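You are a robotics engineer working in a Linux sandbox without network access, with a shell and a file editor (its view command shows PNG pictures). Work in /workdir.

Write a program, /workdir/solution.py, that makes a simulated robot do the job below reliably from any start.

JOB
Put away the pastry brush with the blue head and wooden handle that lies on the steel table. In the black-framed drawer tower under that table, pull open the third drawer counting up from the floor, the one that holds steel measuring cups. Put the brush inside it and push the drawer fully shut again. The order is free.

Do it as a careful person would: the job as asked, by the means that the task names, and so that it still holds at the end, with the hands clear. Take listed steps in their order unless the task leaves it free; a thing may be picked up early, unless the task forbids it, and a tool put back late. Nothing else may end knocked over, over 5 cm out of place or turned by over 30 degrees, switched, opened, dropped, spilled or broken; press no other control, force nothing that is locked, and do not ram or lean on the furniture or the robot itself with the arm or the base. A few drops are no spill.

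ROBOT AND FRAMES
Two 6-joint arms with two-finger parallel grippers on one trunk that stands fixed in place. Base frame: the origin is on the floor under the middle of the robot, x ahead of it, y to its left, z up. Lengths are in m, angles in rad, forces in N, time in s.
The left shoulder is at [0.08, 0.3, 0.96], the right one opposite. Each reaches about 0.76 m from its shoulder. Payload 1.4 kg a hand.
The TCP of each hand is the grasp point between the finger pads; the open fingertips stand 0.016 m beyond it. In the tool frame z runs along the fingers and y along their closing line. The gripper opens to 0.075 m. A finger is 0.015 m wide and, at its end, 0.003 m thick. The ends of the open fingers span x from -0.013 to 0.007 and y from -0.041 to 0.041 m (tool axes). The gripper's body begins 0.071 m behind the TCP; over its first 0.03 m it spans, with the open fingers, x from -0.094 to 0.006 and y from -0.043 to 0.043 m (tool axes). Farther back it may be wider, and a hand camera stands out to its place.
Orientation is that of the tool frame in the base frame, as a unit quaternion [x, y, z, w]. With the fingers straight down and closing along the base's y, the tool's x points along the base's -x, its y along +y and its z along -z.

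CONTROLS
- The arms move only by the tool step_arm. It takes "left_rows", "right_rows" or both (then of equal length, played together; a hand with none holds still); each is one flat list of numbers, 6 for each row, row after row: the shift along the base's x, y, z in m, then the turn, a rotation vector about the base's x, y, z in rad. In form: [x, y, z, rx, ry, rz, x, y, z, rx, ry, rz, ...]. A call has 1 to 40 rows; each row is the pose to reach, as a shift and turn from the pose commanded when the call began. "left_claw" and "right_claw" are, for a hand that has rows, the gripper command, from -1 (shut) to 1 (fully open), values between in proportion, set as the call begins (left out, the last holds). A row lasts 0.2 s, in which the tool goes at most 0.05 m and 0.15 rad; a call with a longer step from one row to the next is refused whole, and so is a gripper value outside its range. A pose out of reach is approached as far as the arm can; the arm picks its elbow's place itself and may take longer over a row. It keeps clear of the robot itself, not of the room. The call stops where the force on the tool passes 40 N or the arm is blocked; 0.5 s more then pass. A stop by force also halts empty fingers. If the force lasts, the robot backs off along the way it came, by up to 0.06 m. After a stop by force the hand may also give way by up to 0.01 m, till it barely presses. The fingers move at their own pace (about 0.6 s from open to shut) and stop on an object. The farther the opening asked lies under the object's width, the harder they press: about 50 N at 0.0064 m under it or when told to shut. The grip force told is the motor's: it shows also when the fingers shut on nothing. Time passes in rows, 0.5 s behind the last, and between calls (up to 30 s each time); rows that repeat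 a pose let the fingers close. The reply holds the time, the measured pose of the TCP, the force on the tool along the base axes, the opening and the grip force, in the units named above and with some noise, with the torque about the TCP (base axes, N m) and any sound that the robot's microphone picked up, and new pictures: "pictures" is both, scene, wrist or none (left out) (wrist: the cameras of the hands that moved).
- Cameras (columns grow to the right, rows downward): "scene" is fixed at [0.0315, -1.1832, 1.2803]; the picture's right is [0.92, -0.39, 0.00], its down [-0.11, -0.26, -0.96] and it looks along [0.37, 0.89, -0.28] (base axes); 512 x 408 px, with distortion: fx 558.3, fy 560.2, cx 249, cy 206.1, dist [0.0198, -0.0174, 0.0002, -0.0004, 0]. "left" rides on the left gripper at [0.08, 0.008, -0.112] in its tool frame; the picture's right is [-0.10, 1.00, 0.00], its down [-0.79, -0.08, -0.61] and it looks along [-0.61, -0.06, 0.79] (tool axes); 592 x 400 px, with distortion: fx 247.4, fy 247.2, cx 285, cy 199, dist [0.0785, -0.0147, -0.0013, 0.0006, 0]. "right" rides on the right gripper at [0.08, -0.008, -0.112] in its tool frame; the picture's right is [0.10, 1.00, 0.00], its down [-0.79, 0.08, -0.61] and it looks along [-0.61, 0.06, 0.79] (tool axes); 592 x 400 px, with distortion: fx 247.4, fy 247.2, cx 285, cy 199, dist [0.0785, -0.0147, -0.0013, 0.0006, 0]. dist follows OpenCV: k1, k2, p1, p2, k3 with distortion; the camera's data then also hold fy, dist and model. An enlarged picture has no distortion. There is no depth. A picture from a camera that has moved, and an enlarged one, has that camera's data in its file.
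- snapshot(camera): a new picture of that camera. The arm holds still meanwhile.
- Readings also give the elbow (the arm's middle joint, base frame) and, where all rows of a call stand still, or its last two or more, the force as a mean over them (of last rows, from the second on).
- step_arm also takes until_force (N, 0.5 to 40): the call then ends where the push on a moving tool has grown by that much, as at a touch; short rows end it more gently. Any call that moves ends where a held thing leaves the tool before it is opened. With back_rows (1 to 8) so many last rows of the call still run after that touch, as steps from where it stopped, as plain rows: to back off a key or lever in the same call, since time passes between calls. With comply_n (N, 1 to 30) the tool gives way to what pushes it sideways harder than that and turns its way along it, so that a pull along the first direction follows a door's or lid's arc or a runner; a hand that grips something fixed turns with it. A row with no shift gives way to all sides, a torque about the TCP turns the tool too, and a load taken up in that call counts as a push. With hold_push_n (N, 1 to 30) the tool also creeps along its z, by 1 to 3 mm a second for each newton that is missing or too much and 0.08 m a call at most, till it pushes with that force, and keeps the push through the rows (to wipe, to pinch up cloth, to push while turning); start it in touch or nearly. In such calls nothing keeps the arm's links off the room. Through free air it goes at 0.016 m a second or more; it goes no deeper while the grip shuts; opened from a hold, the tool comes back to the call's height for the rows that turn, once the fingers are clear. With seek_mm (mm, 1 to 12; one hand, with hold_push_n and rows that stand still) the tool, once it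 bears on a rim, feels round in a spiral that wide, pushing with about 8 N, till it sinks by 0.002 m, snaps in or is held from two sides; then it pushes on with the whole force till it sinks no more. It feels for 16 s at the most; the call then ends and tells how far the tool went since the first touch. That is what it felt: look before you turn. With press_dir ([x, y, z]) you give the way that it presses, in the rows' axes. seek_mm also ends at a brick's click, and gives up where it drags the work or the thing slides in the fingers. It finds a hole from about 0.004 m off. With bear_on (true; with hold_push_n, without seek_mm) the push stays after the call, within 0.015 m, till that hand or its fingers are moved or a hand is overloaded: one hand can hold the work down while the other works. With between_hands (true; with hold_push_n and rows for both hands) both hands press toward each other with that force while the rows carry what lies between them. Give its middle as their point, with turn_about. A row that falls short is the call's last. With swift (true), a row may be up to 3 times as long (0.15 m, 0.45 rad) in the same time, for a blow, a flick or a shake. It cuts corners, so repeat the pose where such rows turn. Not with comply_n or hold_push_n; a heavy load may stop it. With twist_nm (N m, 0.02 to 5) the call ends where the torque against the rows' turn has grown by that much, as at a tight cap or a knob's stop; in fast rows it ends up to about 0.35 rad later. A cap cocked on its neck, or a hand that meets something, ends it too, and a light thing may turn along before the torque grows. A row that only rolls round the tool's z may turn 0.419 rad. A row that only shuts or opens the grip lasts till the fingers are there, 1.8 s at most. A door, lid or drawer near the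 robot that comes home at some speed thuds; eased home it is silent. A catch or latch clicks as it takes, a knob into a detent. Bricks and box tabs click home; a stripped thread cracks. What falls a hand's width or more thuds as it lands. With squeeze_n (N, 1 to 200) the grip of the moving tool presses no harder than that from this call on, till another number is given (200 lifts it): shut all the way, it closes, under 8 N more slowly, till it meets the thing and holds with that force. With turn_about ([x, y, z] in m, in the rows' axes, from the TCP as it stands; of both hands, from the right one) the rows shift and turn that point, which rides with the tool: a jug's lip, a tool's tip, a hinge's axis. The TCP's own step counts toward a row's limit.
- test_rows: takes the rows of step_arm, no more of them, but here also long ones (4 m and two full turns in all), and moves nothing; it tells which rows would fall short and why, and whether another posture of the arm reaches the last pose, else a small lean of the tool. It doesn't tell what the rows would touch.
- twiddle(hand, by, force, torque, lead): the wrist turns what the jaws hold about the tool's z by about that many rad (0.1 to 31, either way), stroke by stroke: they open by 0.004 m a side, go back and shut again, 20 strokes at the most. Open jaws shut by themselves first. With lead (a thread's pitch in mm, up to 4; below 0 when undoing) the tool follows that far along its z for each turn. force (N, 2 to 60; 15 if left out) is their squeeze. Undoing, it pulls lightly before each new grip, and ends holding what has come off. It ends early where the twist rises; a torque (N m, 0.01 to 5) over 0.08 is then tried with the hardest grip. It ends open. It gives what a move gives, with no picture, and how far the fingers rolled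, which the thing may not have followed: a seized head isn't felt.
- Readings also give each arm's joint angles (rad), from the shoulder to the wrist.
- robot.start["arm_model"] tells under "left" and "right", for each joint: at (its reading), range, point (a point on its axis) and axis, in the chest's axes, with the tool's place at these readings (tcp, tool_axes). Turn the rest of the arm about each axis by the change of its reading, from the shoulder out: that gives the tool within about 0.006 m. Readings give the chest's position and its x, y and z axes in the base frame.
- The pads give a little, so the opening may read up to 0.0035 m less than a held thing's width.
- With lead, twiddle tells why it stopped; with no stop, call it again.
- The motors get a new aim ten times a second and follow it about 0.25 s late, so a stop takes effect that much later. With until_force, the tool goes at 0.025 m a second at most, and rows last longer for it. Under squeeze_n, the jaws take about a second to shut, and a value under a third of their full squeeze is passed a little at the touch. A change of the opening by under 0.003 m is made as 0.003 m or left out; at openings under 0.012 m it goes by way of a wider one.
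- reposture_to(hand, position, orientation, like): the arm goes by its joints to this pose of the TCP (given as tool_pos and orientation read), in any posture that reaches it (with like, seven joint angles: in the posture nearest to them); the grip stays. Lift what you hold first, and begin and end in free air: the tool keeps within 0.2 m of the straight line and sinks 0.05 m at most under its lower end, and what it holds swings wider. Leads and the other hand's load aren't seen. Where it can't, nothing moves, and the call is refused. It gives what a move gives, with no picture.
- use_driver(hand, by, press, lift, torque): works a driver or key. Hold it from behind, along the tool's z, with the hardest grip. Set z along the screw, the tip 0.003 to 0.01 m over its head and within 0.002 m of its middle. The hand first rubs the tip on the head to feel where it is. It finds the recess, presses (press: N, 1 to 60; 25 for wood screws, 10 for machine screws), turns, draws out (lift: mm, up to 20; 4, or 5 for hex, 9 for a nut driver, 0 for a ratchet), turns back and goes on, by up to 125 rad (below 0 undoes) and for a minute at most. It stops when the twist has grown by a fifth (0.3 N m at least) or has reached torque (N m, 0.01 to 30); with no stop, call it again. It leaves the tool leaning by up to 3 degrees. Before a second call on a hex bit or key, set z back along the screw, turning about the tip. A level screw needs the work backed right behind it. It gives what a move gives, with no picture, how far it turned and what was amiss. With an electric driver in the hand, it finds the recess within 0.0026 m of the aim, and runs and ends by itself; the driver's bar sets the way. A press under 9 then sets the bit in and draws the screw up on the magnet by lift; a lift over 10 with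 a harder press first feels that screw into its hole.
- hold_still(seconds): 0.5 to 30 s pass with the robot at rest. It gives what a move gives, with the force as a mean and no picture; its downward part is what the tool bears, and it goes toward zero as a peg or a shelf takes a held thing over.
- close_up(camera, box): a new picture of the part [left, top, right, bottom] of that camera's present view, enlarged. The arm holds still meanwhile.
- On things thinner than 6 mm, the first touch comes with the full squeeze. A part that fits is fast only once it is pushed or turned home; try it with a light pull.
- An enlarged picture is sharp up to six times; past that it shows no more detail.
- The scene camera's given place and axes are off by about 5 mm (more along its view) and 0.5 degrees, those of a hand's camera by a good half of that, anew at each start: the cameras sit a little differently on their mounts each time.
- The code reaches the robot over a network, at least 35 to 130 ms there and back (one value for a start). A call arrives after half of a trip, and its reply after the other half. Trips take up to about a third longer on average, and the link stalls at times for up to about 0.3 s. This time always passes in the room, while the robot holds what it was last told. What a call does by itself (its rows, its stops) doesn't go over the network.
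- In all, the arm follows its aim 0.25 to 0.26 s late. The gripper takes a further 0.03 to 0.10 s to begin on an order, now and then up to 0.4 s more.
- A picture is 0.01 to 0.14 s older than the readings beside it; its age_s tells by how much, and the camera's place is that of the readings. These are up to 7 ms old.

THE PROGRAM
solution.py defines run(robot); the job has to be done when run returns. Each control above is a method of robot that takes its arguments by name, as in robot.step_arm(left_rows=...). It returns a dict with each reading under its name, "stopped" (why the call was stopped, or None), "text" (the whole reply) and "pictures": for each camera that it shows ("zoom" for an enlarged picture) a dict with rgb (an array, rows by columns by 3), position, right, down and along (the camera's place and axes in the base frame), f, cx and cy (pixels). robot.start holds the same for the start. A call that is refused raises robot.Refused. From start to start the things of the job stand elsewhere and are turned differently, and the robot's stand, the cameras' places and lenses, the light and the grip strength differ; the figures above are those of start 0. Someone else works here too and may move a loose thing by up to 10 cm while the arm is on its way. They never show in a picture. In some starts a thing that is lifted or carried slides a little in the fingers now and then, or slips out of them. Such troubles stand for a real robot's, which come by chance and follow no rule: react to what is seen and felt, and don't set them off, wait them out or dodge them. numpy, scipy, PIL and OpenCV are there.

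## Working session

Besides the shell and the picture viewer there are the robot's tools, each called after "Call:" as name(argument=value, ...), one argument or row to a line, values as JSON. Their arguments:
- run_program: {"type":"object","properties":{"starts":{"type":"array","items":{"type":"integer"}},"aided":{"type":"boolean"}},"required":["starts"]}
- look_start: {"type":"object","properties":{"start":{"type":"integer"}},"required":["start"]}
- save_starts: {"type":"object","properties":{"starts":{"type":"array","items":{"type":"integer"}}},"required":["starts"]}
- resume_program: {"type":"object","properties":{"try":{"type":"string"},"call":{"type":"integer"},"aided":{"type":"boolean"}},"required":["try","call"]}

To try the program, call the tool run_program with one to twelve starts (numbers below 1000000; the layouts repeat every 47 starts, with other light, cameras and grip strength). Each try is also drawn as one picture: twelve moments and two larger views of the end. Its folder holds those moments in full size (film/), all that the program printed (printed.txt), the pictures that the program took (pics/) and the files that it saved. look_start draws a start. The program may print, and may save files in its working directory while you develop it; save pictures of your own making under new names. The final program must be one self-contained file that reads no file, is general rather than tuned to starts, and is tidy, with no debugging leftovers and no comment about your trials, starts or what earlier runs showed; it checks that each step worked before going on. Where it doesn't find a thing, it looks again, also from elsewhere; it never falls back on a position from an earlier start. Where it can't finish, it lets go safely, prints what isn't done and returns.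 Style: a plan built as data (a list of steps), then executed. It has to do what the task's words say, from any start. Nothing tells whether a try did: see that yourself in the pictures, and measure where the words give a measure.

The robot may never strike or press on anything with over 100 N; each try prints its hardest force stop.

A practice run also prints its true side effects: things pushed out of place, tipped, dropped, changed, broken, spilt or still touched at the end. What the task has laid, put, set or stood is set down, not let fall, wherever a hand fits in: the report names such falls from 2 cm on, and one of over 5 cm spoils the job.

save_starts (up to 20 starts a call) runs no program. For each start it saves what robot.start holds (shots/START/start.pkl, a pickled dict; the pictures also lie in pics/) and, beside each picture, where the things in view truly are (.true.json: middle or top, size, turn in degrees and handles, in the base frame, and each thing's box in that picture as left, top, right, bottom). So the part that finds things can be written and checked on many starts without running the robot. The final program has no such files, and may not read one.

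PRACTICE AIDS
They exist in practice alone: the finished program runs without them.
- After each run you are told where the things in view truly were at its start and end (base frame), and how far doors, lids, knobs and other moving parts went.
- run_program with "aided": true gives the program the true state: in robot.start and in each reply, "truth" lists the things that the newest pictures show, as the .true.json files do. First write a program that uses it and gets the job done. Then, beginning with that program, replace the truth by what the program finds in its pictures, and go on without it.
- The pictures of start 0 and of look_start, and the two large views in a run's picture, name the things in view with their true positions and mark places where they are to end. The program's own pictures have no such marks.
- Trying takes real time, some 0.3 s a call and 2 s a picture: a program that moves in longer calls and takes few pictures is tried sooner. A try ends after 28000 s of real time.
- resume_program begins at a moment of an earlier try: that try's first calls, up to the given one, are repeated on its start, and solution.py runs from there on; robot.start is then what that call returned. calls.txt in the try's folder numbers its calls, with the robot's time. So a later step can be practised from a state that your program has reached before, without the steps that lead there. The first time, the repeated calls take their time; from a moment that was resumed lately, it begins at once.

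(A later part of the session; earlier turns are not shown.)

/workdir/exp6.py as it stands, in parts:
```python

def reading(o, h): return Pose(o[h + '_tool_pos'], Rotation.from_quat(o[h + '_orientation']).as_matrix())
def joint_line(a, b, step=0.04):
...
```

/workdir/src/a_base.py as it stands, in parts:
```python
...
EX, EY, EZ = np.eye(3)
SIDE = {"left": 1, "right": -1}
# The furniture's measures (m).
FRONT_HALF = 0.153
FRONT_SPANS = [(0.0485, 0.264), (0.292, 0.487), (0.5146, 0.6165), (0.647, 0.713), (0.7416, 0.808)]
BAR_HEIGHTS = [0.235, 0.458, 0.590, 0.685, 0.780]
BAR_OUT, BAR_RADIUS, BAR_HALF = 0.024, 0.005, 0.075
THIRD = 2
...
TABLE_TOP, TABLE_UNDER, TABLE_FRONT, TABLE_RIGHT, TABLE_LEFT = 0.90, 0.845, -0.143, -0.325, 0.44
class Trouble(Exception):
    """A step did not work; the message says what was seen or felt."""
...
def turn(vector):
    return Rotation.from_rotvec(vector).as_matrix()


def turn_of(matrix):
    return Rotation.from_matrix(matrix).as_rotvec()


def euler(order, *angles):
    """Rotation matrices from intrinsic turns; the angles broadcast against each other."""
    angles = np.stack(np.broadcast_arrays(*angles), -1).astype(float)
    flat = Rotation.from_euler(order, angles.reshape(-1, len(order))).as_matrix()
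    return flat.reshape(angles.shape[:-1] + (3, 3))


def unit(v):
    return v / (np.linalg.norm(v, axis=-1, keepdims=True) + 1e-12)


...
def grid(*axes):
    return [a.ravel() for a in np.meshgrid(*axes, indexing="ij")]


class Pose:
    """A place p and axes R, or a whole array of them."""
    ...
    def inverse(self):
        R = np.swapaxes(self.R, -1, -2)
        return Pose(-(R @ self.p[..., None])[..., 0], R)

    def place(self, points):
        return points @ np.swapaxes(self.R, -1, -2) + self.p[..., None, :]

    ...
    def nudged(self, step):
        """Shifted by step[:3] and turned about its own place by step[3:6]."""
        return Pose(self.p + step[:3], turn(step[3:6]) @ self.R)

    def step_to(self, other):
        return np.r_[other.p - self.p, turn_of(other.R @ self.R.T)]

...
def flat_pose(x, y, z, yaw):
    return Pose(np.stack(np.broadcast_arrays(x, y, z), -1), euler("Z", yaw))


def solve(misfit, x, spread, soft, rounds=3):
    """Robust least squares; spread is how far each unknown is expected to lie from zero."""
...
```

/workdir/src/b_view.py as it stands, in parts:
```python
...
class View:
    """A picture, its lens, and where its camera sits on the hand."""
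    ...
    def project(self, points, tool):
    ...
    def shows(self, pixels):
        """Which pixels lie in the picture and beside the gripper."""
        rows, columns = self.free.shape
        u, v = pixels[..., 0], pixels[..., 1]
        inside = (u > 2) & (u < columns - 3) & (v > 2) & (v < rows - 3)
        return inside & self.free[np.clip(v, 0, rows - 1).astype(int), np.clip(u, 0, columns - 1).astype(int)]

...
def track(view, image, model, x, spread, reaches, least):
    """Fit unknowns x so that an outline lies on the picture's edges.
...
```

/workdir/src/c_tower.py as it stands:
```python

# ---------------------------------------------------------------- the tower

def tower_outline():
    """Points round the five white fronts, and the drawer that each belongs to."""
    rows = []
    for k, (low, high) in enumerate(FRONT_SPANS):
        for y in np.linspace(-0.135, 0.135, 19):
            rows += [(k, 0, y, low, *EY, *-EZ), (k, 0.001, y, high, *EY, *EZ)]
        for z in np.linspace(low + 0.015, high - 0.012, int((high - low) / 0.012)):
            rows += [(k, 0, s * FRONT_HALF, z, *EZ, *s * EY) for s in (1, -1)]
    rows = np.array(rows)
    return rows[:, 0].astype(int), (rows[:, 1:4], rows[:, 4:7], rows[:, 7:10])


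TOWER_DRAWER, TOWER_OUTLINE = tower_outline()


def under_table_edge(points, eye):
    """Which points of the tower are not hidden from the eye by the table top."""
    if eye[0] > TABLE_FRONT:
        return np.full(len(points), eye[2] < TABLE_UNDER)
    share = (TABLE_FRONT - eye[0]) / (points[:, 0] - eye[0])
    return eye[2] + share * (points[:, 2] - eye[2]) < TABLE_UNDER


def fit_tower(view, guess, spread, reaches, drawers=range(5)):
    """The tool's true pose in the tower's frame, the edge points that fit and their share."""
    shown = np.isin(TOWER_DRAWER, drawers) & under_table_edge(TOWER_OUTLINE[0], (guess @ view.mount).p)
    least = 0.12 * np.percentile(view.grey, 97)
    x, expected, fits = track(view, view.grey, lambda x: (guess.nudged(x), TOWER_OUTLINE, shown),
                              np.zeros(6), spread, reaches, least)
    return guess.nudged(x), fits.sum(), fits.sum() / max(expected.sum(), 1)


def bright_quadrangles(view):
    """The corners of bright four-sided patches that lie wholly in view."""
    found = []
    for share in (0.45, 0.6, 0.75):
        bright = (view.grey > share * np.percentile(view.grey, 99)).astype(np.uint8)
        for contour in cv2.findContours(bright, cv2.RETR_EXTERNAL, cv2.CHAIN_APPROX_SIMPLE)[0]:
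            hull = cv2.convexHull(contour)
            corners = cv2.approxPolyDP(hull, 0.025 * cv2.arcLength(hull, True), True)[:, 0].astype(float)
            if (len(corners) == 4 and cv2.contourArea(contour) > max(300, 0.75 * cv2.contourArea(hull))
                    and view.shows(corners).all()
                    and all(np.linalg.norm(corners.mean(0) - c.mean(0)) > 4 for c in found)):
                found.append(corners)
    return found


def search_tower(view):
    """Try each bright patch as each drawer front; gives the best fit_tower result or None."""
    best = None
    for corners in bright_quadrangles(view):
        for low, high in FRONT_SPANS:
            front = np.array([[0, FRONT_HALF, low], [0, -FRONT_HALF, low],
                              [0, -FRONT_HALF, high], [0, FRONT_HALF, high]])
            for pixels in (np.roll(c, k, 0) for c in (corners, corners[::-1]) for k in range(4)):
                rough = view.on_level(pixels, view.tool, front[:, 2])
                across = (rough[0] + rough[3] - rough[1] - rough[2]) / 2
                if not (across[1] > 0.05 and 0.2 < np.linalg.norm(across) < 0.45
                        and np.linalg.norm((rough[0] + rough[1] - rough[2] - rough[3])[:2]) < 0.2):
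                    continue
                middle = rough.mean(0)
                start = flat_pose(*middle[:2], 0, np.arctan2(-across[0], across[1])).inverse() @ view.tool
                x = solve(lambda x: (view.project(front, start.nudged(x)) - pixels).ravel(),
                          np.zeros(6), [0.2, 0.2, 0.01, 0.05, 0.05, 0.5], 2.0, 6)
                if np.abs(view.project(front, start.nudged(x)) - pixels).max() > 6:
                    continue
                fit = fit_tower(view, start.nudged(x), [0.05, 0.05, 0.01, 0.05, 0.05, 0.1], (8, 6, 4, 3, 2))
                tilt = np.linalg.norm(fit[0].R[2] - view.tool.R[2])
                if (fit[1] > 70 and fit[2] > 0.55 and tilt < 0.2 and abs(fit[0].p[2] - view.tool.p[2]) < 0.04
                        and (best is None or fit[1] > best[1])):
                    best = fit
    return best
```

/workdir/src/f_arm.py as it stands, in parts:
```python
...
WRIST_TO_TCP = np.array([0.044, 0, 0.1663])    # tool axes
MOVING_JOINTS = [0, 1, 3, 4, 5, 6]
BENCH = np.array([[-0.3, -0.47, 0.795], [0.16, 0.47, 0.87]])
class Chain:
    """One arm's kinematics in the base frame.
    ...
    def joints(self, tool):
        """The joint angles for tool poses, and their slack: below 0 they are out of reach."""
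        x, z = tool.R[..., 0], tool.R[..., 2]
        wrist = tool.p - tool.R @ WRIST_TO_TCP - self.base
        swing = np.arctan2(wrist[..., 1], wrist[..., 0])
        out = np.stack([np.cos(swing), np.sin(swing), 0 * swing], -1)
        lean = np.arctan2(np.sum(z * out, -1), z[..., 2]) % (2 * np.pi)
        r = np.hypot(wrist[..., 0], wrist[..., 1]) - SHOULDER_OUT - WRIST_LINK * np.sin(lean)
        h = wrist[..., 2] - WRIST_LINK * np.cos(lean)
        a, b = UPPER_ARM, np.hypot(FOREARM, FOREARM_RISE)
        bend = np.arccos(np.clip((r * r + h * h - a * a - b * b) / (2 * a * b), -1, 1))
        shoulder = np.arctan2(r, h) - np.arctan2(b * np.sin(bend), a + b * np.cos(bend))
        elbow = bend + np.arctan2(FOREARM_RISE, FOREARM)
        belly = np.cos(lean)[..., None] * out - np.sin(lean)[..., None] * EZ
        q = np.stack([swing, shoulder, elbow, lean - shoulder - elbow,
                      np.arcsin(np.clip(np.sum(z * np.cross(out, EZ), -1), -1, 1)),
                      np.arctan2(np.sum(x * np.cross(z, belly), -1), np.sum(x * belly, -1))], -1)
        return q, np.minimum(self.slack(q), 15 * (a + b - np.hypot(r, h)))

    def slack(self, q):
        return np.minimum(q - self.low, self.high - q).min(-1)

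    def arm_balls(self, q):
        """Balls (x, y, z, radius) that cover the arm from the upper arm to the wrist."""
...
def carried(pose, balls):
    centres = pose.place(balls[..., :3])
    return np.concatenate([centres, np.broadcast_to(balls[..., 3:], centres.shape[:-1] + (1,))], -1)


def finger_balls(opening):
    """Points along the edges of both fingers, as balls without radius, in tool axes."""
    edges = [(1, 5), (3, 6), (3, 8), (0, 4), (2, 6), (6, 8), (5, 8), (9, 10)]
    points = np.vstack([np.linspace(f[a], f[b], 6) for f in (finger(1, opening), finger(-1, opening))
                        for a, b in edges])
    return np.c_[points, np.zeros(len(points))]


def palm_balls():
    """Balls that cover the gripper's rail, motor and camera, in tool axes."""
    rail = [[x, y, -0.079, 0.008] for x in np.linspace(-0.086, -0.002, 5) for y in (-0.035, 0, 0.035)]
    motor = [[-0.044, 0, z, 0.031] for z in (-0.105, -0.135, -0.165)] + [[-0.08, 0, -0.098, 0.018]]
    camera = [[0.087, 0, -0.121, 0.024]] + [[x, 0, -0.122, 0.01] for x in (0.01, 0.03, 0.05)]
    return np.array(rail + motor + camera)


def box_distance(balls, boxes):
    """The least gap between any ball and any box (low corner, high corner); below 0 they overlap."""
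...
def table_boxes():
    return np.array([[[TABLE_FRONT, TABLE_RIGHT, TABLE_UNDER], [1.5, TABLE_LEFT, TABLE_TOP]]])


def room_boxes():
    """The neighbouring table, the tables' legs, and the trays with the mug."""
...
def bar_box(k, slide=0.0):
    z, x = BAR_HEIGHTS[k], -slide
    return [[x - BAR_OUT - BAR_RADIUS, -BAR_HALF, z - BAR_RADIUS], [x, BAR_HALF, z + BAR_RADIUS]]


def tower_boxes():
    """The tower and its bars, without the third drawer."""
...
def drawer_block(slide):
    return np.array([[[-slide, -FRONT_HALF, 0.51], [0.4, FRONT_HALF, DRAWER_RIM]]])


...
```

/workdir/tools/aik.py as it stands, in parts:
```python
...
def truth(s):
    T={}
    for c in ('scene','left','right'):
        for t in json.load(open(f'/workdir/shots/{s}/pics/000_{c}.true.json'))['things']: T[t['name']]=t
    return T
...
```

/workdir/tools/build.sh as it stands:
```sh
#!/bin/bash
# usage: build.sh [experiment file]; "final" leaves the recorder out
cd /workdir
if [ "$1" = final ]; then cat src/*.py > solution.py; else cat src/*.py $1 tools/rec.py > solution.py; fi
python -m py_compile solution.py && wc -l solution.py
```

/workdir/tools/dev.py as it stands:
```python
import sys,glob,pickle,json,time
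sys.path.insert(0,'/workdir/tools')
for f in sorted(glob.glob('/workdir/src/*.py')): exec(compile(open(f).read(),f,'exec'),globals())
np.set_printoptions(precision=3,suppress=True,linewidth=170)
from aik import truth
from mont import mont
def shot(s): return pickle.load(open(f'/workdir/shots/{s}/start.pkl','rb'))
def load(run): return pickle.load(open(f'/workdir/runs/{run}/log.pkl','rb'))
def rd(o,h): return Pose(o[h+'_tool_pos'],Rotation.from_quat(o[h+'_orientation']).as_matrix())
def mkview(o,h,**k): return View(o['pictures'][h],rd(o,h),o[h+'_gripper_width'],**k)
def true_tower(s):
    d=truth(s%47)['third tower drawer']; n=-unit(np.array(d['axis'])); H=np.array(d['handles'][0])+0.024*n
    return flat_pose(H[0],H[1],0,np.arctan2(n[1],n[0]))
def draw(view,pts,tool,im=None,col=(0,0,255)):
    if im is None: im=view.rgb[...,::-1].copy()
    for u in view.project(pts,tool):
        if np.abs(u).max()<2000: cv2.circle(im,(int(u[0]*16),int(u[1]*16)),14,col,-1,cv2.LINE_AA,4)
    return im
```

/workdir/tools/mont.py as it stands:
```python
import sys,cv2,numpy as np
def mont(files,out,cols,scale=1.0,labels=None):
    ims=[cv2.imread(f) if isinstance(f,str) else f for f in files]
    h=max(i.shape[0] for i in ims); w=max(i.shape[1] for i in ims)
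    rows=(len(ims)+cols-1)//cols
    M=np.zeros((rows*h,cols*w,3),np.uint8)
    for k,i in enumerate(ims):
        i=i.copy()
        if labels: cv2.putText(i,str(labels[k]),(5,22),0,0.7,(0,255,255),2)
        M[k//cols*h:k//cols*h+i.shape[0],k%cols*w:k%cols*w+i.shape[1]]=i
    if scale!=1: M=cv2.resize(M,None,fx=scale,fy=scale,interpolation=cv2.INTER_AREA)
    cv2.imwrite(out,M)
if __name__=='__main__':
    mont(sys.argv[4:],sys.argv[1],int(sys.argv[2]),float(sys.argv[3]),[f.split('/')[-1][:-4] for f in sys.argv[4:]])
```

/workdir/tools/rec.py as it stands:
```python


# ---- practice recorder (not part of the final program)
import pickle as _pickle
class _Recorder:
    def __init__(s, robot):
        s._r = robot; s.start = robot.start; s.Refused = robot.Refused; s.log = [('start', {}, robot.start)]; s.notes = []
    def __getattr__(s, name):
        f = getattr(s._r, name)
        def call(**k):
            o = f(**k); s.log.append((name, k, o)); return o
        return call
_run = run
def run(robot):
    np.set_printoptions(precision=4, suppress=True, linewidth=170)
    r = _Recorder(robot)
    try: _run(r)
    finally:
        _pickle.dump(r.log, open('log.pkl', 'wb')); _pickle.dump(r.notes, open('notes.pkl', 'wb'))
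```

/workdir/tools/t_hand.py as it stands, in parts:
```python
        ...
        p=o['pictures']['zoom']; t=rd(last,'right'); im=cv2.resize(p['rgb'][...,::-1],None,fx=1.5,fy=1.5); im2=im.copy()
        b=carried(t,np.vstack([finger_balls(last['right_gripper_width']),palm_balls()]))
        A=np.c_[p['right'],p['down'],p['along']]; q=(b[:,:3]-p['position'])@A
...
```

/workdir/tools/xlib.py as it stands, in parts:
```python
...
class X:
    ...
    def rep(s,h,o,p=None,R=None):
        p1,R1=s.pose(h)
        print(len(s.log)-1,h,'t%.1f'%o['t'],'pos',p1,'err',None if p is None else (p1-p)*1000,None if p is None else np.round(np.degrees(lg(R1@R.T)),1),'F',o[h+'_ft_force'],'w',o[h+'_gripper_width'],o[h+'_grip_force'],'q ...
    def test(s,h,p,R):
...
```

View /workdir/view/a.png

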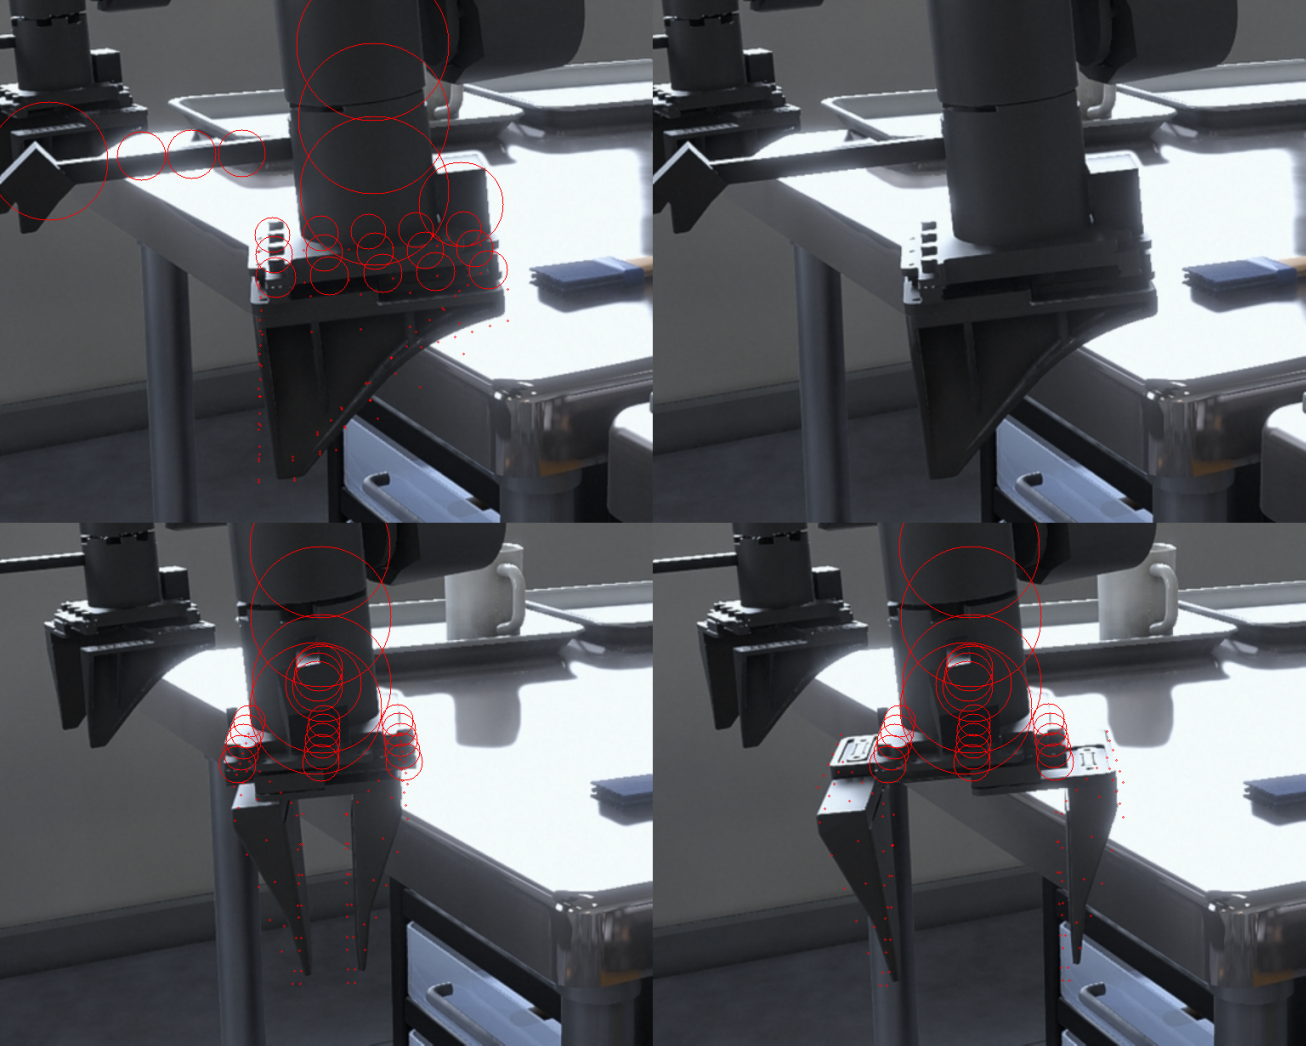

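```bash
cd /workdir; python - <<'E'
import re
a=open('src/a_base.py').read()
a=a.replace('''FRONT_HALF = 0.153
FRONT_SPANS = [(0.0485, 0.264), (0.292, 0.487), (0.5146, 0.6165), (0.647, 0.713), (0.7416, 0.808)]''','''FRONT_HALF, FRAME_HALF, FRAME_PROUD = 0.153, 0.1575, 0.004
FRONT_SPANS = [(0.049, 0.266), (0.2925, 0.488), (0.5145, 0.620), (0.6465, 0.7155), (0.7413, 0.810)]''')
open('src/a_base.py','w').write(a)
c=open('src/c_tower.py').read()
new='''
# ---------------------------------------------------------------- the tower

def tower_outline(eye):
    """Edge points of the five white fronts and their bars as seen from the eye.

    Gives the outline, the drawer that each point belongs to and whether it slides with it.
    Above a front and on its near side the white reaches to the black frame.
    """
    rows = []
    for k, (low, high) in enumerate(FRONT_SPANS):
        for y in np.linspace(-0.135, 0.135, 19):
            rows += [(k, 1, 0, y, low, *EY, *-EZ), (k, 0, 0, y, high, *EY, *EZ)]
        for side in (1, -1):
            near = side * eye[1] > FRONT_HALF
            x, y = (-FRAME_PROUD, side * FRAME_HALF) if near else (0, side * FRONT_HALF)
            rows += [(k, not near, x, y, z, *EZ, *side * EY) for z in np.arange(low + 0.015, high - 0.012, 0.012)]
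            bar = np.array([-BAR_OUT, 0, BAR_HEIGHTS[k]])
            across = side * unit(np.cross(EY, bar - eye))
            rows += [(k, 1, *(bar + BAR_RADIUS * across + y * EY), *EY, *-across)
                     for y in np.linspace(-0.055, 0.055, 9)]
    rows = np.array(rows, float)
    return (rows[:, 2:5], rows[:, 5:8], rows[:, 8:11]), rows[:, 0].astype(int), rows[:, 1] > 0


def under_table_edge(points, eye):
    """Which points of the tower are not hidden from the eye by the table top."""
    if eye[0] > TABLE_FRONT:
        return np.full(len(points), eye[2] < TABLE_UNDER)
    share = (TABLE_FRONT - eye[0]) / (points[:, 0] - eye[0])
    return eye[2] + share * (points[:, 2] - eye[2]) < TABLE_UNDER


def fit_tower(view, guess, spread, reaches, drawers=range(5)):
    """Fit the tool's pose and how far the third drawer stands out.

    spread is for the pose's six numbers and the slide. Gives the pose, the slide, the
    number of edge points that fit and their share.
    """
    eye = (guess @ view.mount).p
    (points, along, outward), drawer, slides = tower_outline(eye)
    shown = np.isin(drawer, drawers) & under_table_edge(points, eye)
    is_bar = points[:, 0] < -0.01
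    least = np.where(is_bar, 0.05, 0.12) * np.percentile(view.grey, 97)
    pulled = np.outer(slides & (drawer == THIRD), -EX)

    def model(x):
        return guess.nudged(x), (points + x[6] * pulled, along, outward), shown

    x, expected, fits = track(view, view.grey, model, np.zeros(7), spread, reaches, least)
    return guess.nudged(x), x[6], fits[~is_bar].sum(), fits[~is_bar].sum() / max(expected[~is_bar].sum(), 1)


'''
c=new+c[c.index('def bright_quadrangles'):]
c=c.replace("[0.05, 0.05, 0.01, 0.05, 0.05, 0.1], (8, 6, 4, 3, 2))","[0.05, 0.05, 0.01, 0.05, 0.05, 0.1, 1e-4],\n                                (8, 6, 4, 3, 2))")
c=c.replace("fit[1] > 70 and fit[2] > 0.55","fit[2] > 70 and fit[3] > 0.55").replace("fit[1] > best[1]","fit[2] > best[2]")
open('src/c_tower.py','w').write(c)
E
cat > tools/t_tower.py <<'E'
from dev import *
E=[]
for s in range(37):
    o=shot(s); T=true_tower(s)
    for h in ('left','right'):
        v=mkview(o,h); t0=time.time(); f=search_tower(v)
        if f is None: print(s,h,'none'); continue
        e=rd(o,h).step_to(T@f[0]); E.append(np.r_[SIDE[h],e[:3]*1000,np.degrees(e[3:]),f[2],f[3],time.time()-t0])
E=np.array(E)
for s in(1,-1): print(s,'mean',E[E[:,0]==s].mean(0),'\n  std',E[E[:,0]==s].std(0),'\n  max',np.abs(E[E[:,0]==s]).max(0))
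E
cd tools; python t_tower.py; python - <<'E'
from dev import *
print({tuple(truth(s)['pastry brush']['size']) for s in range(37)})
E
```

```text
20 right none
35 right none
1 mean [  1.      1.684  -6.347  -0.956   0.135   0.384   0.343 181.351   0.989   0.133] 
  std [ 0.     3.317  2.878  2.989  1.441  2.849  1.978 11.746  0.009  0.064] 
  max [  1.      9.369  13.919   7.029   4.052   8.013   4.623 212.      1.      0.283]
-1 mean [ -1.     -1.632   7.24    0.157  -0.165   0.319  -0.521 191.286   0.988   0.096] 
  std [ 0.     2.941  7.152  3.413  1.134  2.119  2.543 15.238  0.011  0.04 ] 
  max [  1.     11.26   29.644   9.781   2.378   4.223   6.763 220.      1.      0.232]
{(0.206, 0.036, 0.011)}
```

```bash
cd /workdir; python - <<'E'
f=open('src/f_arm.py').read()
f=f.replace('''    camera = [[0.087, 0, -0.121, 0.024]] + [[x, 0, -0.122, 0.01] for x in (0.01, 0.03, 0.05)]''','''    camera = [[0.088, 0, -0.119, 0.021]] + [[x, 0, -0.125, 0.009] for x in (0, 0.02, 0.04, 0.06)]''')
f=f.replace('''        """The joint angles for tool poses, and their slack: below 0 they are out of reach."""''','''        """The joint angles for tool poses, and how far they lie within the arm's length."""''')
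f=f.replace('''        return q, np.minimum(self.slack(q), 15 * (a + b - np.hypot(r, h)))''','''        return q, a + b - np.hypot(r, h)''')
f=f.replace('''    def slack(self, q):
        return np.minimum(q - self.low, self.high - q).min(-1)''','''    def slack(self, q):
        """How far the joints are from their limits, and the elbow from being stretched."""
        return np.minimum(np.minimum(q - self.low, self.high - q).min(-1), 0.5 * (q[..., 2] - LEAST_ELBOW))''')
f=f.replace('''MOVING_JOINTS =''','''LEAST_ELBOW = 0.36
MOVING_JOINTS =''')
open('src/f_arm.py','w').write(f)
E
cat > src/g_motion.py <<'E'

# ---------------------------------------------------------------- moving

FULL_OPENING = 0.075
JOINT_LAG = np.array([0.004, 0.011, 0.006, 0.006, 0.007, 0.005])   # how far friction holds a joint back
OFFSET_SPREAD = np.radians([1.0, 1.5, 2.0, 2.5, 2.0, 4.0])
FAST, SLOW = 0.035, 0.005                                          # m a row
PALM = palm_balls()


def joint_line(a, b, step=0.04):
    return np.linspace(a, b, int(np.abs(b - a).max() / step) + 2)


def pose_line(a, b, count=12):
    share = np.linspace(0, 1, count)[:, None] * a.step_to(b)
    return Pose(a.p + share[:, :3], turn(share[:, 3:]) @ a.R)


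class Arm:
    """One arm. Postures q are joint readings; poses are true ones in the tower's frame."""

    def __init__(self, rig, hand):
        self.rig, self.hand = rig, hand
        self.chain = Chain(rig.robot.start, hand)
        self.offsets = np.zeros(6)
        self.load = np.zeros((0, 4))
        self.read(rig.robot.start)
        self.home = self.aim = self.q
        self.heading = np.zeros(6)
        self.view = View(rig.robot.start["pictures"][hand], self.reading, self.opening)

    def read(self, reply):
        self.reading = Pose(reply[self.hand + "_tool_pos"],
                            Rotation.from_quat(reply[self.hand + "_orientation"]).as_matrix())
        self.q = self.chain.joints(self.reading)[0]
        self.opening = reply[self.hand + "_gripper_width"]
        self.force = np.array(reply[self.hand + "_ft_force"]) @ self.rig.tower.R

    def tool(self, q=None):
        return self.rig.tower.inverse() @ self.chain.tool((self.q if q is None else q) + self.offsets)

    def posture(self, tool):
        return self.chain.joints(self.rig.tower @ tool)[0] - self.offsets

    def slack(self, q):
        return np.minimum(self.chain.slack(q), 0.5 * (q[..., 2] + self.offsets[2] - LEAST_ELBOW))

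    def body(self, q):
        """Balls that cover the arm and the palm, in the base frame."""
        true = q + self.offsets
        return np.concatenate([self.chain.arm_balls(true), carried(self.chain.tool(true), PALM)], -2)

    def body_gap(self, q, boxes):
        """How clear the arm and palm stay of these boxes, the robot's bench and the joints' limits."""
        balls = self.body(q)
        return np.minimum.reduce([box_distance(carried(self.rig.tower.inverse(), balls), boxes),
                                  box_distance(balls, [BENCH]) - 0.005, 0.4 * self.slack(q)])

    def gap(self, q):
        """How clear the arm, its fingers and its load stay of everything, the other arm too."""
        other = next(arm for arm in self.rig.arms if arm is not self)
        theirs = np.vstack([other.body(other.q), carried(self.rig.tower @ other.tool(), finger_balls(other.opening)[::5])])
        tips = carried(self.tool(q), np.vstack([finger_balls(self.opening)[::2], self.load]))
        mine = np.concatenate([self.body(q), carried(self.rig.tower, tips[..., ::4, :])], -2)
        apart = np.linalg.norm(mine[..., None, :3] - theirs[:, :3], axis=-1) - mine[..., None, 3] - theirs[:, 3]
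        boxes = self.rig.obstacles()
        return np.minimum.reduce([self.body_gap(q, boxes), box_distance(tips, boxes), apart.min((-1, -2)) - 0.025])

    def route(self, goal):
        """Postures to pass on a free way to the goal, or None."""
        need = min(0.04, self.gap(self.q) - 0.004, self.gap(goal) - 0.004)

        def free(a, b):
            return self.gap(joint_line(a, b)).min() >= need

        if free(self.q, goal):
            return [self.q, goal]
        trees, chance = ([[self.q]], [[goal]]), np.random.default_rng(0)
        for spread in np.linspace(0.08, 0.8, 500):
            via = self.q + (goal - self.q) * chance.random() + spread * chance.normal(size=6)
            if self.gap(via) < need:
                continue
            links = [next((branch for branch in tree[:8] if free(branch[-1], via)), None) for tree in trees]
            if all(links):
                return links[0] + [via] + links[1][::-1]
            for tree, link in zip(trees, links):
                if link:
                    tree.append(link + [via])
        return None

    def play(self, postures, pace=FAST, **options):
        """Go through these postures, leading each joint by its lag. Gives why it stopped, or None."""
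        fine = np.vstack([joint_line(a, b, 0.002) for a, b in zip([self.q, *postures], postures)])
        lead, leads = self.aim - self.q, []
        for step in np.diff(fine, axis=0, prepend=fine[:1]):
            lead = lead + np.clip(np.sign(step) * JOINT_LAG - lead, -3 * np.abs(step), 3 * np.abs(step))
            leads.append(lead)
        return self.send(np.vstack([self.aim, fine + leads]), pace, **options)

    def send(self, aims, pace, **options):
        """Command a fine line of postures as rows, easing in and out."""
        poses = self.chain.tool(aims)
        turns = np.linalg.norm(turn_of(poses.R[1:] @ np.swapaxes(poses.R[:-1], 1, 2)), axis=1)
        effort = np.maximum(np.linalg.norm(np.diff(poses.p, axis=0), axis=1) / pace, turns / min(0.11, 8 * pace))
        done = np.r_[0, np.cumsum(effort + 1e-9)]
        sizes = np.r_[0.5, np.ones(int(done[-1])), 0.5, 0.25]
        marks = np.cumsum(sizes) / sizes.sum() * done[-1]
        rows = np.stack([np.interp(marks, done, joint) for joint in aims.T], 1)
        for first in range(0, len(rows), 40):
            part, origin = rows[first:first + 40], self.chain.tool(self.aim)
            steps = [float(n) for q in part for n in origin.step_to(self.chain.tool(q))]
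            reply = self.rig.robot.step_arm(**{self.hand + "_rows": steps}, **options)
            self.read(reply)
            self.aim = self.q if reply["stopped"] else part[-1]
            if reply["stopped"]:
                return reply["stopped"]
        return None

    def travel(self, goal, pace=FAST):
        route = self.route(goal)
        if route is None:
            raise Trouble(f"the {self.hand} arm finds no free way")
        stopped = self.play(route[1:], pace)
        if stopped:
            raise Trouble(stopped)

    def slide_to(self, tool, pace=SLOW, **options):
        """Move the tool in a straight line. Gives why it stopped, or None."""
        return self.play(self.posture(pose_line(self.tool(), tool))[1:], pace, **options)

    def set_jaws(self, opening, **options):
        """Open or shut the fingers while the arm stands still."""
        claw = float(np.clip(2 * opening / FULL_OPENING - 1, -1, 1))
        reply = self.rig.robot.step_arm(**{self.hand + "_rows": [0.0] * 18, self.hand + "_claw": claw}, **options)
        self.read(reply)

    def look(self):
        reply = self.rig.robot.step_arm(**{self.hand + "_rows": [0.0] * 6}, pictures="wrist")
        self.read(reply)
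        self.view = View(reply["pictures"][self.hand], self.reading, self.opening)
        return self.view

    def sees(self, tools, points):
        """Which of these points the camera has in view from each of these poses."""
        local = tools.inverse().place(points)
        ahead = (local - self.view.mount.p) @ self.view.mount.R[:, 2] > 0.05
        return ahead & self.view.shows(self.view.project(local, Pose(np.zeros(3))))

    def survey(self, points, distances, count, hidden=None):
        """Look at these points from up to count places, each time at what was seen least."""
        middle = points.mean(0)
        heading = self.posture(Pose(middle, euler("Y", np.pi)))[0] - self.rig.tower.yaw
        yaw, pitch, roll, distance = grid(heading + np.radians([-30, -15, 0, 15, 30]), np.radians(np.arange(30, 106, 12)),
                                          np.radians(np.arange(-90, 91, 30)), distances)
        axes = euler("ZYZ", yaw, np.pi / 2 + pitch, roll)
        tools = Pose(middle, axes) @ Pose(-self.view.mount.p - distance[:, None] * unit(np.array([-0.33, 0, 1])))
        postures = self.posture(tools)
        usable = self.slack(postures) > 0.1
        usable[usable] = self.gap(postures[usable]) > 0.04
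        tools, postures, distance = tools[usable], postures[usable], distance[usable]
        seen = self.sees(tools, points)
        eyes = (tools @ self.view.mount).p
        if hidden:
            seen &= ~np.array([hidden(points, eye) for eye in eyes]).reshape(seen.shape)
        merit = 0.3 * unit(eyes - middle)[:, 2] - 0.6 * distance
        wanted = np.ones(len(points))
        for _ in range(min(count, len(postures))):
            best = np.argmax(seen @ wanted / wanted.sum() + merit - 0.03 * np.abs(postures - self.q).sum(1))
            wanted[seen[best]] *= 0.3
            merit -= 0.5 * (np.linalg.norm(eyes - eyes[best], axis=1) < 0.08)
            self.travel(postures[best])
            yield self.look()


class Rig:
    """The robot, and what it has found out about the room."""

    def __init__(self, robot):
        self.robot = robot
        self.tower = Pose(3 * EX)
        self.slide = 0.0
        self.sightings = []
        self.arms = [Arm(self, hand) for hand in SIDE]

    def obstacles(self):
        return np.vstack([table_boxes(), room_boxes(), tower_boxes(), drawer_block(self.slide),
                          [bar_box(THIRD, self.slide)]])

    def sighted(self, arm, tool):
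        """Note the true pose that a picture gave, and fit the tower's place and the joints' offsets anew."""
        if not self.sightings:
            rough = arm.reading @ tool.inverse()
            self.tower = flat_pose(*(arm.reading.p - euler("Z", rough.yaw) @ tool.p)[:2], 0, rough.yaw)
        far = np.linalg.norm((tool @ arm.view.mount).p - [0, 0, 0.6])
        doubt = np.repeat([0.001 + 0.03 * far ** 2, 0.005 + 0.04 * far ** 2], 3)
        self.sightings.append((arm, arm.q, tool, doubt))
        before = self.tower

        def unpack(x):
            return flat_pose(*(before.p[:2] + x[:2]), 0, before.yaw + x[2]), dict(zip(self.arms, (x[3:9], x[9:])))

        def misfit(x):
            tower, offsets = unpack(x)
            seen = [(tower.inverse() @ a.chain.tool(q + offsets[a])).step_to(pose) / d for a, q, pose, d in self.sightings]
            tips = [(a.chain.tool(a.home + offsets[a]).p - a.chain.tool(a.home).p) / 0.004 for a in self.arms]
            return np.concatenate(seen + tips) * 2

        self.tower, offsets = unpack(solve(misfit, np.zeros(15), np.r_[1, 1, 1, OFFSET_SPREAD, OFFSET_SPREAD] / 2, 4, 5))
        for a in self.arms:
            a.offsets = offsets[a]
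E
cat > exp7.py <<'E'

def table_points():
    x, y = grid(np.linspace(-0.12, 0.26, 8), np.linspace(-0.31, 0.06, 8))
    return np.c_[x, y, 0 * x + TABLE_TOP]
def note(robot, rig, arm, tag):
    robot.notes.append(dict(i=len(robot.log) - 1, tag=tag, hand=arm.hand, tool=(arm.tool().p, arm.tool().R), tower=(rig.tower.p, rig.tower.R), off=arm.offsets.copy()))
def run(robot):
    rig = Rig(robot); L, R = rig.arms
    for a in rig.arms:
        f = search_tower(a.view)
        if f: rig.sighted(a, f[0])
    print('tower', rig.tower.p, rig.tower.yaw, np.degrees(R.offsets))
    pts = tower_outline(np.array([-0.3, 0, 0.8]))[0][0]; pts = pts[pts[:, 2] > 0.28][::4]
    for v in R.survey(pts, [0.28, 0.34, 0.4], 2, lambda p, e: ~under_table_edge(p, e)):
        f = fit_tower(v, R.tool(), [0.015] * 3 + [0.04] * 3 + [1e-4], (14, 10, 8, 6, 4, 3, 2))
        e = R.tool().step_to(f[0]); print('fit', f[1:], e[:3] * 1000, np.degrees(e[3:]))
        if f[3] > 0.6: rig.sighted(R, f[0])
        print('tower', rig.tower.p, rig.tower.yaw, np.degrees(R.offsets), 'lag', R.aim - R.q); note(robot, rig, R, 'tower')
    for v in R.survey(table_points(), [0.35, 0.42, 0.5], 1): note(robot, rig, R, 'far')
    b = [t for o in robot.log for t in o[2].get('truth', []) if t['name'] == 'pastry brush' and t['centre'][2] > 0.8][-1]
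    B = rig.tower.inverse() @ flat_pose(*b['centre'][:2], 0.9, np.radians(b['yaw']))
    for v in R.survey(B.place(np.c_[np.linspace(-0.11, 0.11, 9), np.zeros((9, 2))]), [0.16, 0.2, 0.25], 2): note(robot, rig, R, 'near')
E
tools/build.sh exp7.py
```

```text
706 solution.py
```

Call:
run_program(
  starts=[47,50,54,56],
  aided=true,
)

```text
start 47: the program ran to its end; ended at 33 s after 10 calls; force stops 0; side effects: none; picture: runs/009_start47/film.png
truly, at the start (base frame, m): third tower drawer middle [0.8, 0.086, 0.541], slid to 0.0 (shut 0.0, open 0.27); pastry brush middle [0.577, -0.137, 0.906], turned 14.0 degrees; small tray middle [0.681, 0.435, 0.912], turned -93.0 degrees; mug middle [0.741, 0.376, 0.948], turned -90.0 degrees; glass jar middle [0.65, -0.38, 0.58], turned -90.0 degrees
truly, at the end (base frame, m): third tower drawer middle [0.8, 0.086, 0.541], slid to 0.0 (shut 0.0, open 0.27); pastry brush middle [0.577, -0.137, 0.906], turned 14.0 degrees; small tray middle [0.681, 0.435, 0.912], turned -93.0 degrees; mug middle [0.741, 0.376, 0.948], turned -90.0 degrees
truly, parts that move: third tower drawer slides from 0 (shut) to 270 (open) mm: 0 at the start, 0 to 0 on the way, 0 at the end; fourth tower drawer slides from 0 (shut) to 270 (open) mm: 0 at the start, 0 to 0 on the way, 0 at the end; top tower drawer slides from 0 (shut) to 270 (open) mm: 0 at the start, 0 to 0 on the way, 0 at the end
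tower [0.6238 0.0867 0.    ] 0.0065151161807016165 [0.0051 0.0627 0.0559 0.2068 0.0485 0.2004]
fit (np.float64(4.742108653242094e-05), np.int64(223), np.float64(0.8955823293172691)) [ 4.1726 -5.9101 -6.5438] [-1.5795  2.5783  0.1891]
tower [0.6189 0.0888 0.    ] 0.0015360355280313852 [-0.0099  0.2833  0.2554  0.7944  0.1788  0.2609] lag [ 0.0023  0.0049  0.0015 -0.0048 -0.0084  0.0011]
fit (np.float64(1.5994820145007564e-05), np.int64(167), np.float64(0.9542857142857143)) [-0.1473  0.672  -5.5979] [-1.5373  1.4353 -0.2464]
tower [0.6162 0.0875 0.    ] 0.0036819230733223397 [-0.0178  0.4021  0.4722  1.3024  0.2114  0.1008] lag [-0.0016  0.0106 -0.0039 -0.0047  0.0012 -0.014 ]

start 50: the program ran to its end; ended at 44 s after 10 calls; force stops 0; side effects: none; picture: runs/009_start50/film.png
truly, at the start (base frame, m): third tower drawer middle [0.8, -0.114, 0.541], slid to 0.0 (shut 0.0, open 0.27); pastry brush middle [0.761, -0.156, 0.906], turned 149.0 degrees; small tray middle [0.829, 0.235, 0.912], turned -93.0 degrees
truly, at the end (base frame, m): third tower drawer middle [0.8, -0.114, 0.541], slid to 0.0 (shut 0.0, open 0.27); pastry brush middle [0.761, -0.156, 0.906], turned 149.0 degrees; fourth tower drawer middle [0.8, -0.114, 0.66], slid to 0.0 (shut 0.0, open 0.27); pastry brush middle [0.78, -0.164, 0.656], turned 6.0 degrees; mug middle [0.889, 0.176, 0.948], turned -90.0 degrees; small tray middle [0.829, 0.235, 0.912], turned -93.0 degrees
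truly, parts that move: third tower drawer slides from 0 (shut) to 270 (open) mm: 0 at the start, 0 to 0 on the way, 0 at the end; fourth tower drawer slides from 0 (shut) to 270 (open) mm: 0 at the start, 0 to 0 on the way, 0 at the end; top tower drawer slides from 0 (shut) to 270 (open) mm: 0 at the start, 0 to 0 on the way, 0 at the end
tower [ 0.6242 -0.1124  0.    ] 0.004083782213306133 [ 0.0767 -0.0245 -0.0124 -0.0383  0.1259 -0.6524]
fit (np.float64(4.1012957851276275e-05), np.int64(183), np.float64(0.9104477611940298)) [-1.6657  1.3778  1.7728] [-1.4062 -0.3277  0.0761]
tower [ 0.6254 -0.1134  0.    ] 0.008673413211978788 [ 0.0936 -0.0129 -0.0001  0.0286  0.3664 -1.2517] lag [ 0.0073  0.0168 -0.0052  0.0037  0.0125  0.0088]
fit (np.float64(6.429732154800045e-05), np.int64(157), np.float64(0.8971428571428571)) [1.2622 5.4743 1.4152] [-0.9029 -0.5754  0.6309]
tower [ 0.6253 -0.1162  0.    ] 0.009435838569367362 [ 0.1049 -0.0661 -0.0297 -0.0692  0.4493 -1.8067] lag [-0.0053  0.0116  0.0032 -0.0156 -0.0073 -0.0014]

start 54: the program ran to its end; ended at 39 s after 10 calls; force stops 0; side effects: none; picture: runs/009_start54/film.png
truly, at the start (base frame, m): third tower drawer middle [0.8, 0.086, 0.541], slid to 0.0 (shut 0.0, open 0.27); pastry brush middle [0.736, 0.021, 0.906], turned 111.0 degrees; glass jar middle [0.65, -0.38, 0.58], turned -90.0 degrees; small tray middle [0.811, 0.435, 0.912], turned -93.0 degrees
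truly, at the end (base frame, m): third tower drawer middle [0.8, 0.086, 0.541], slid to 0.0 (shut 0.0, open 0.27); pastry brush middle [0.736, 0.021, 0.906], turned 111.0 degrees; top tower drawer middle [0.8, 0.086, 0.755], slid to 0.0 (shut 0.0, open 0.27); fourth tower drawer middle [0.8, 0.086, 0.66], slid to 0.0 (shut 0.0, open 0.27); small tray middle [0.811, 0.435, 0.912], turned -93.0 degrees; measuring cup middle [0.79, 0.016, 0.544], turned 10.0 degrees
truly, parts that move: third tower drawer slides from 0 (shut) to 270 (open) mm: 0 at the start, 0 to 0 on the way, 0 at the end; fourth tower drawer slides from 0 (shut) to 270 (open) mm: 0 at the start, 0 to 0 on the way, 0 at the end; top tower drawer slides from 0 (shut) to 270 (open) mm: 0 at the start, 0 to 0 on the way, 0 at the end
tower [0.6227 0.0904 0.    ] 0.004218929761589475 [-0.0085 -0.0674 -0.056  -0.1425  0.1241  0.5424]
fit (np.float64(3.111988522440916e-05), np.int64(214), np.float64(0.9145299145299145)) [-6.5548 -0.8607  4.2327] [-0.5154 -0.6526 -0.7919]
tower [0.6264 0.0935 0.    ] 0.016257078980934134 [-0.0041 -0.1367 -0.0606 -0.2685  0.238   0.1189] lag [ 0.0037  0.0101  0.0044 -0.014  -0.0041  0.0059]
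fit (np.float64(1.1080390471970596e-06), np.int64(159), np.float64(0.9298245614035088)) [-4.2544  6.1751  3.2878] [ 0.0511 -0.3479 -1.0356]
tower [0.6281 0.0924 0.    ] 0.021944710715459143 [ 0.0031 -0.1855 -0.0963 -0.3343  0.3068  0.1211] lag [ 0.0051  0.0077  0.0029 -0.0069  0.0046 -0.0063]

start 56: the program ran to its end; ended at 33 s after 10 calls; force stops 0; side effects: none; picture: runs/009_start56/film.png
truly, at the start (base frame, m): third tower drawer middle [0.85, 0.036, 0.541], slid to 0.0 (shut 0.0, open 0.27); pastry brush middle [0.65, -0.108, 0.906], turned -125.0 degrees; small tray middle [0.734, 0.385, 0.912], turned -93.0 degrees; mug middle [0.794, 0.326, 0.948], turned -90.0 degrees
truly, at the end (base frame, m): third tower drawer middle [0.85, 0.036, 0.541], slid to 0.0 (shut 0.0, open 0.27); pastry brush middle [0.65, -0.108, 0.906], turned -125.0 degrees; small tray middle [0.734, 0.385, 0.912], turned -93.0 degrees; top tower drawer middle [0.85, 0.036, 0.755], slid to 0.0 (shut 0.0, open 0.27); mug middle [0.794, 0.326, 0.948], turned -90.0 degrees
truly, parts that move: third tower drawer slides from 0 (shut) to 270 (open) mm: 0 at the start, 0 to 0 on the way, 0 at the end; fourth tower drawer slides from 0 (shut) to 270 (open) mm: 0 at the start, 0 to 0 on the way, 0 at the end; top tower drawer slides from 0 (shut) to 270 (open) mm: 0 at the start, 0 to 0 on the way, 0 at the end
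tower [0.677 0.036 0.   ] -0.008567354564618945 [ 0.0185  0.0432  0.0479  0.1598 -0.1029 -0.1349]
fit (np.float64(6.670707282078862e-05), np.int64(182), np.float64(0.8584905660377359)) [ 8.0857 -7.3355 -3.2139] [-1.5836  0.9854  1.1417]
tower [0.6688 0.0396 0.    ] -0.01690987983812436 [ 0.0012  0.1909  0.2225  0.6562 -0.1231 -0.7376] lag [ 0.0066  0.0142 -0.0073 -0.0085  0.0112 -0.0066]
fit (np.float64(3.840297973098462e-05), np.int64(172), np.float64(0.9247311827956989)) [-2.5222  1.7496 -3.5921] [-1.616   0.666   0.2835]
tower [0.6684 0.0387 0.    ] -0.013961878896288537 [ 0.0032  0.246   0.3064  0.8817 -0.1289 -1.1755] lag [-0.0013 -0.0113  0.0057 -0.0069  0.003  -0.0004]
```

```bash
cd /workdir; sed -i 's/return np.concatenate(seen + tips) \* 2/return np.concatenate(seen + tips)/; s/np.r_\[1, 1, 1, OFFSET_SPREAD, OFFSET_SPREAD\] \/ 2, 4, 5)/np.r_[1, 1, 1, OFFSET_SPREAD, OFFSET_SPREAD], 1, 8)/' src/g_motion.py; cat > tools/pics.py <<'E'
from dev import *
# usage: pics.py cols scale run[:from[:to]] ... all hand pictures
ims=[];lab=[]
for a in sys.argv[3:]:
    r,*k=a.split(':'); L=load(r); lo=int(k[0]) if k else 1; hi=int(k[1]) if len(k)>1 else 10**6
    for i,(n,kw,o) in enumerate(L):
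        if lo<=i<=hi:
            for c,p in o.get('pictures',{}).items():
                if c!='scene': ims.append(p['rgb'][...,::-1]); lab.append(f'{r[4:]}:{i} {c[0]}')
mont(ims,'/workdir/view/a.png',int(sys.argv[1]),float(sys.argv[2]),lab)
E
cd tools; python pics.py 5 0.66 009_start47 009_start50 009_start54 009_start56
```

```text
(no output)
```

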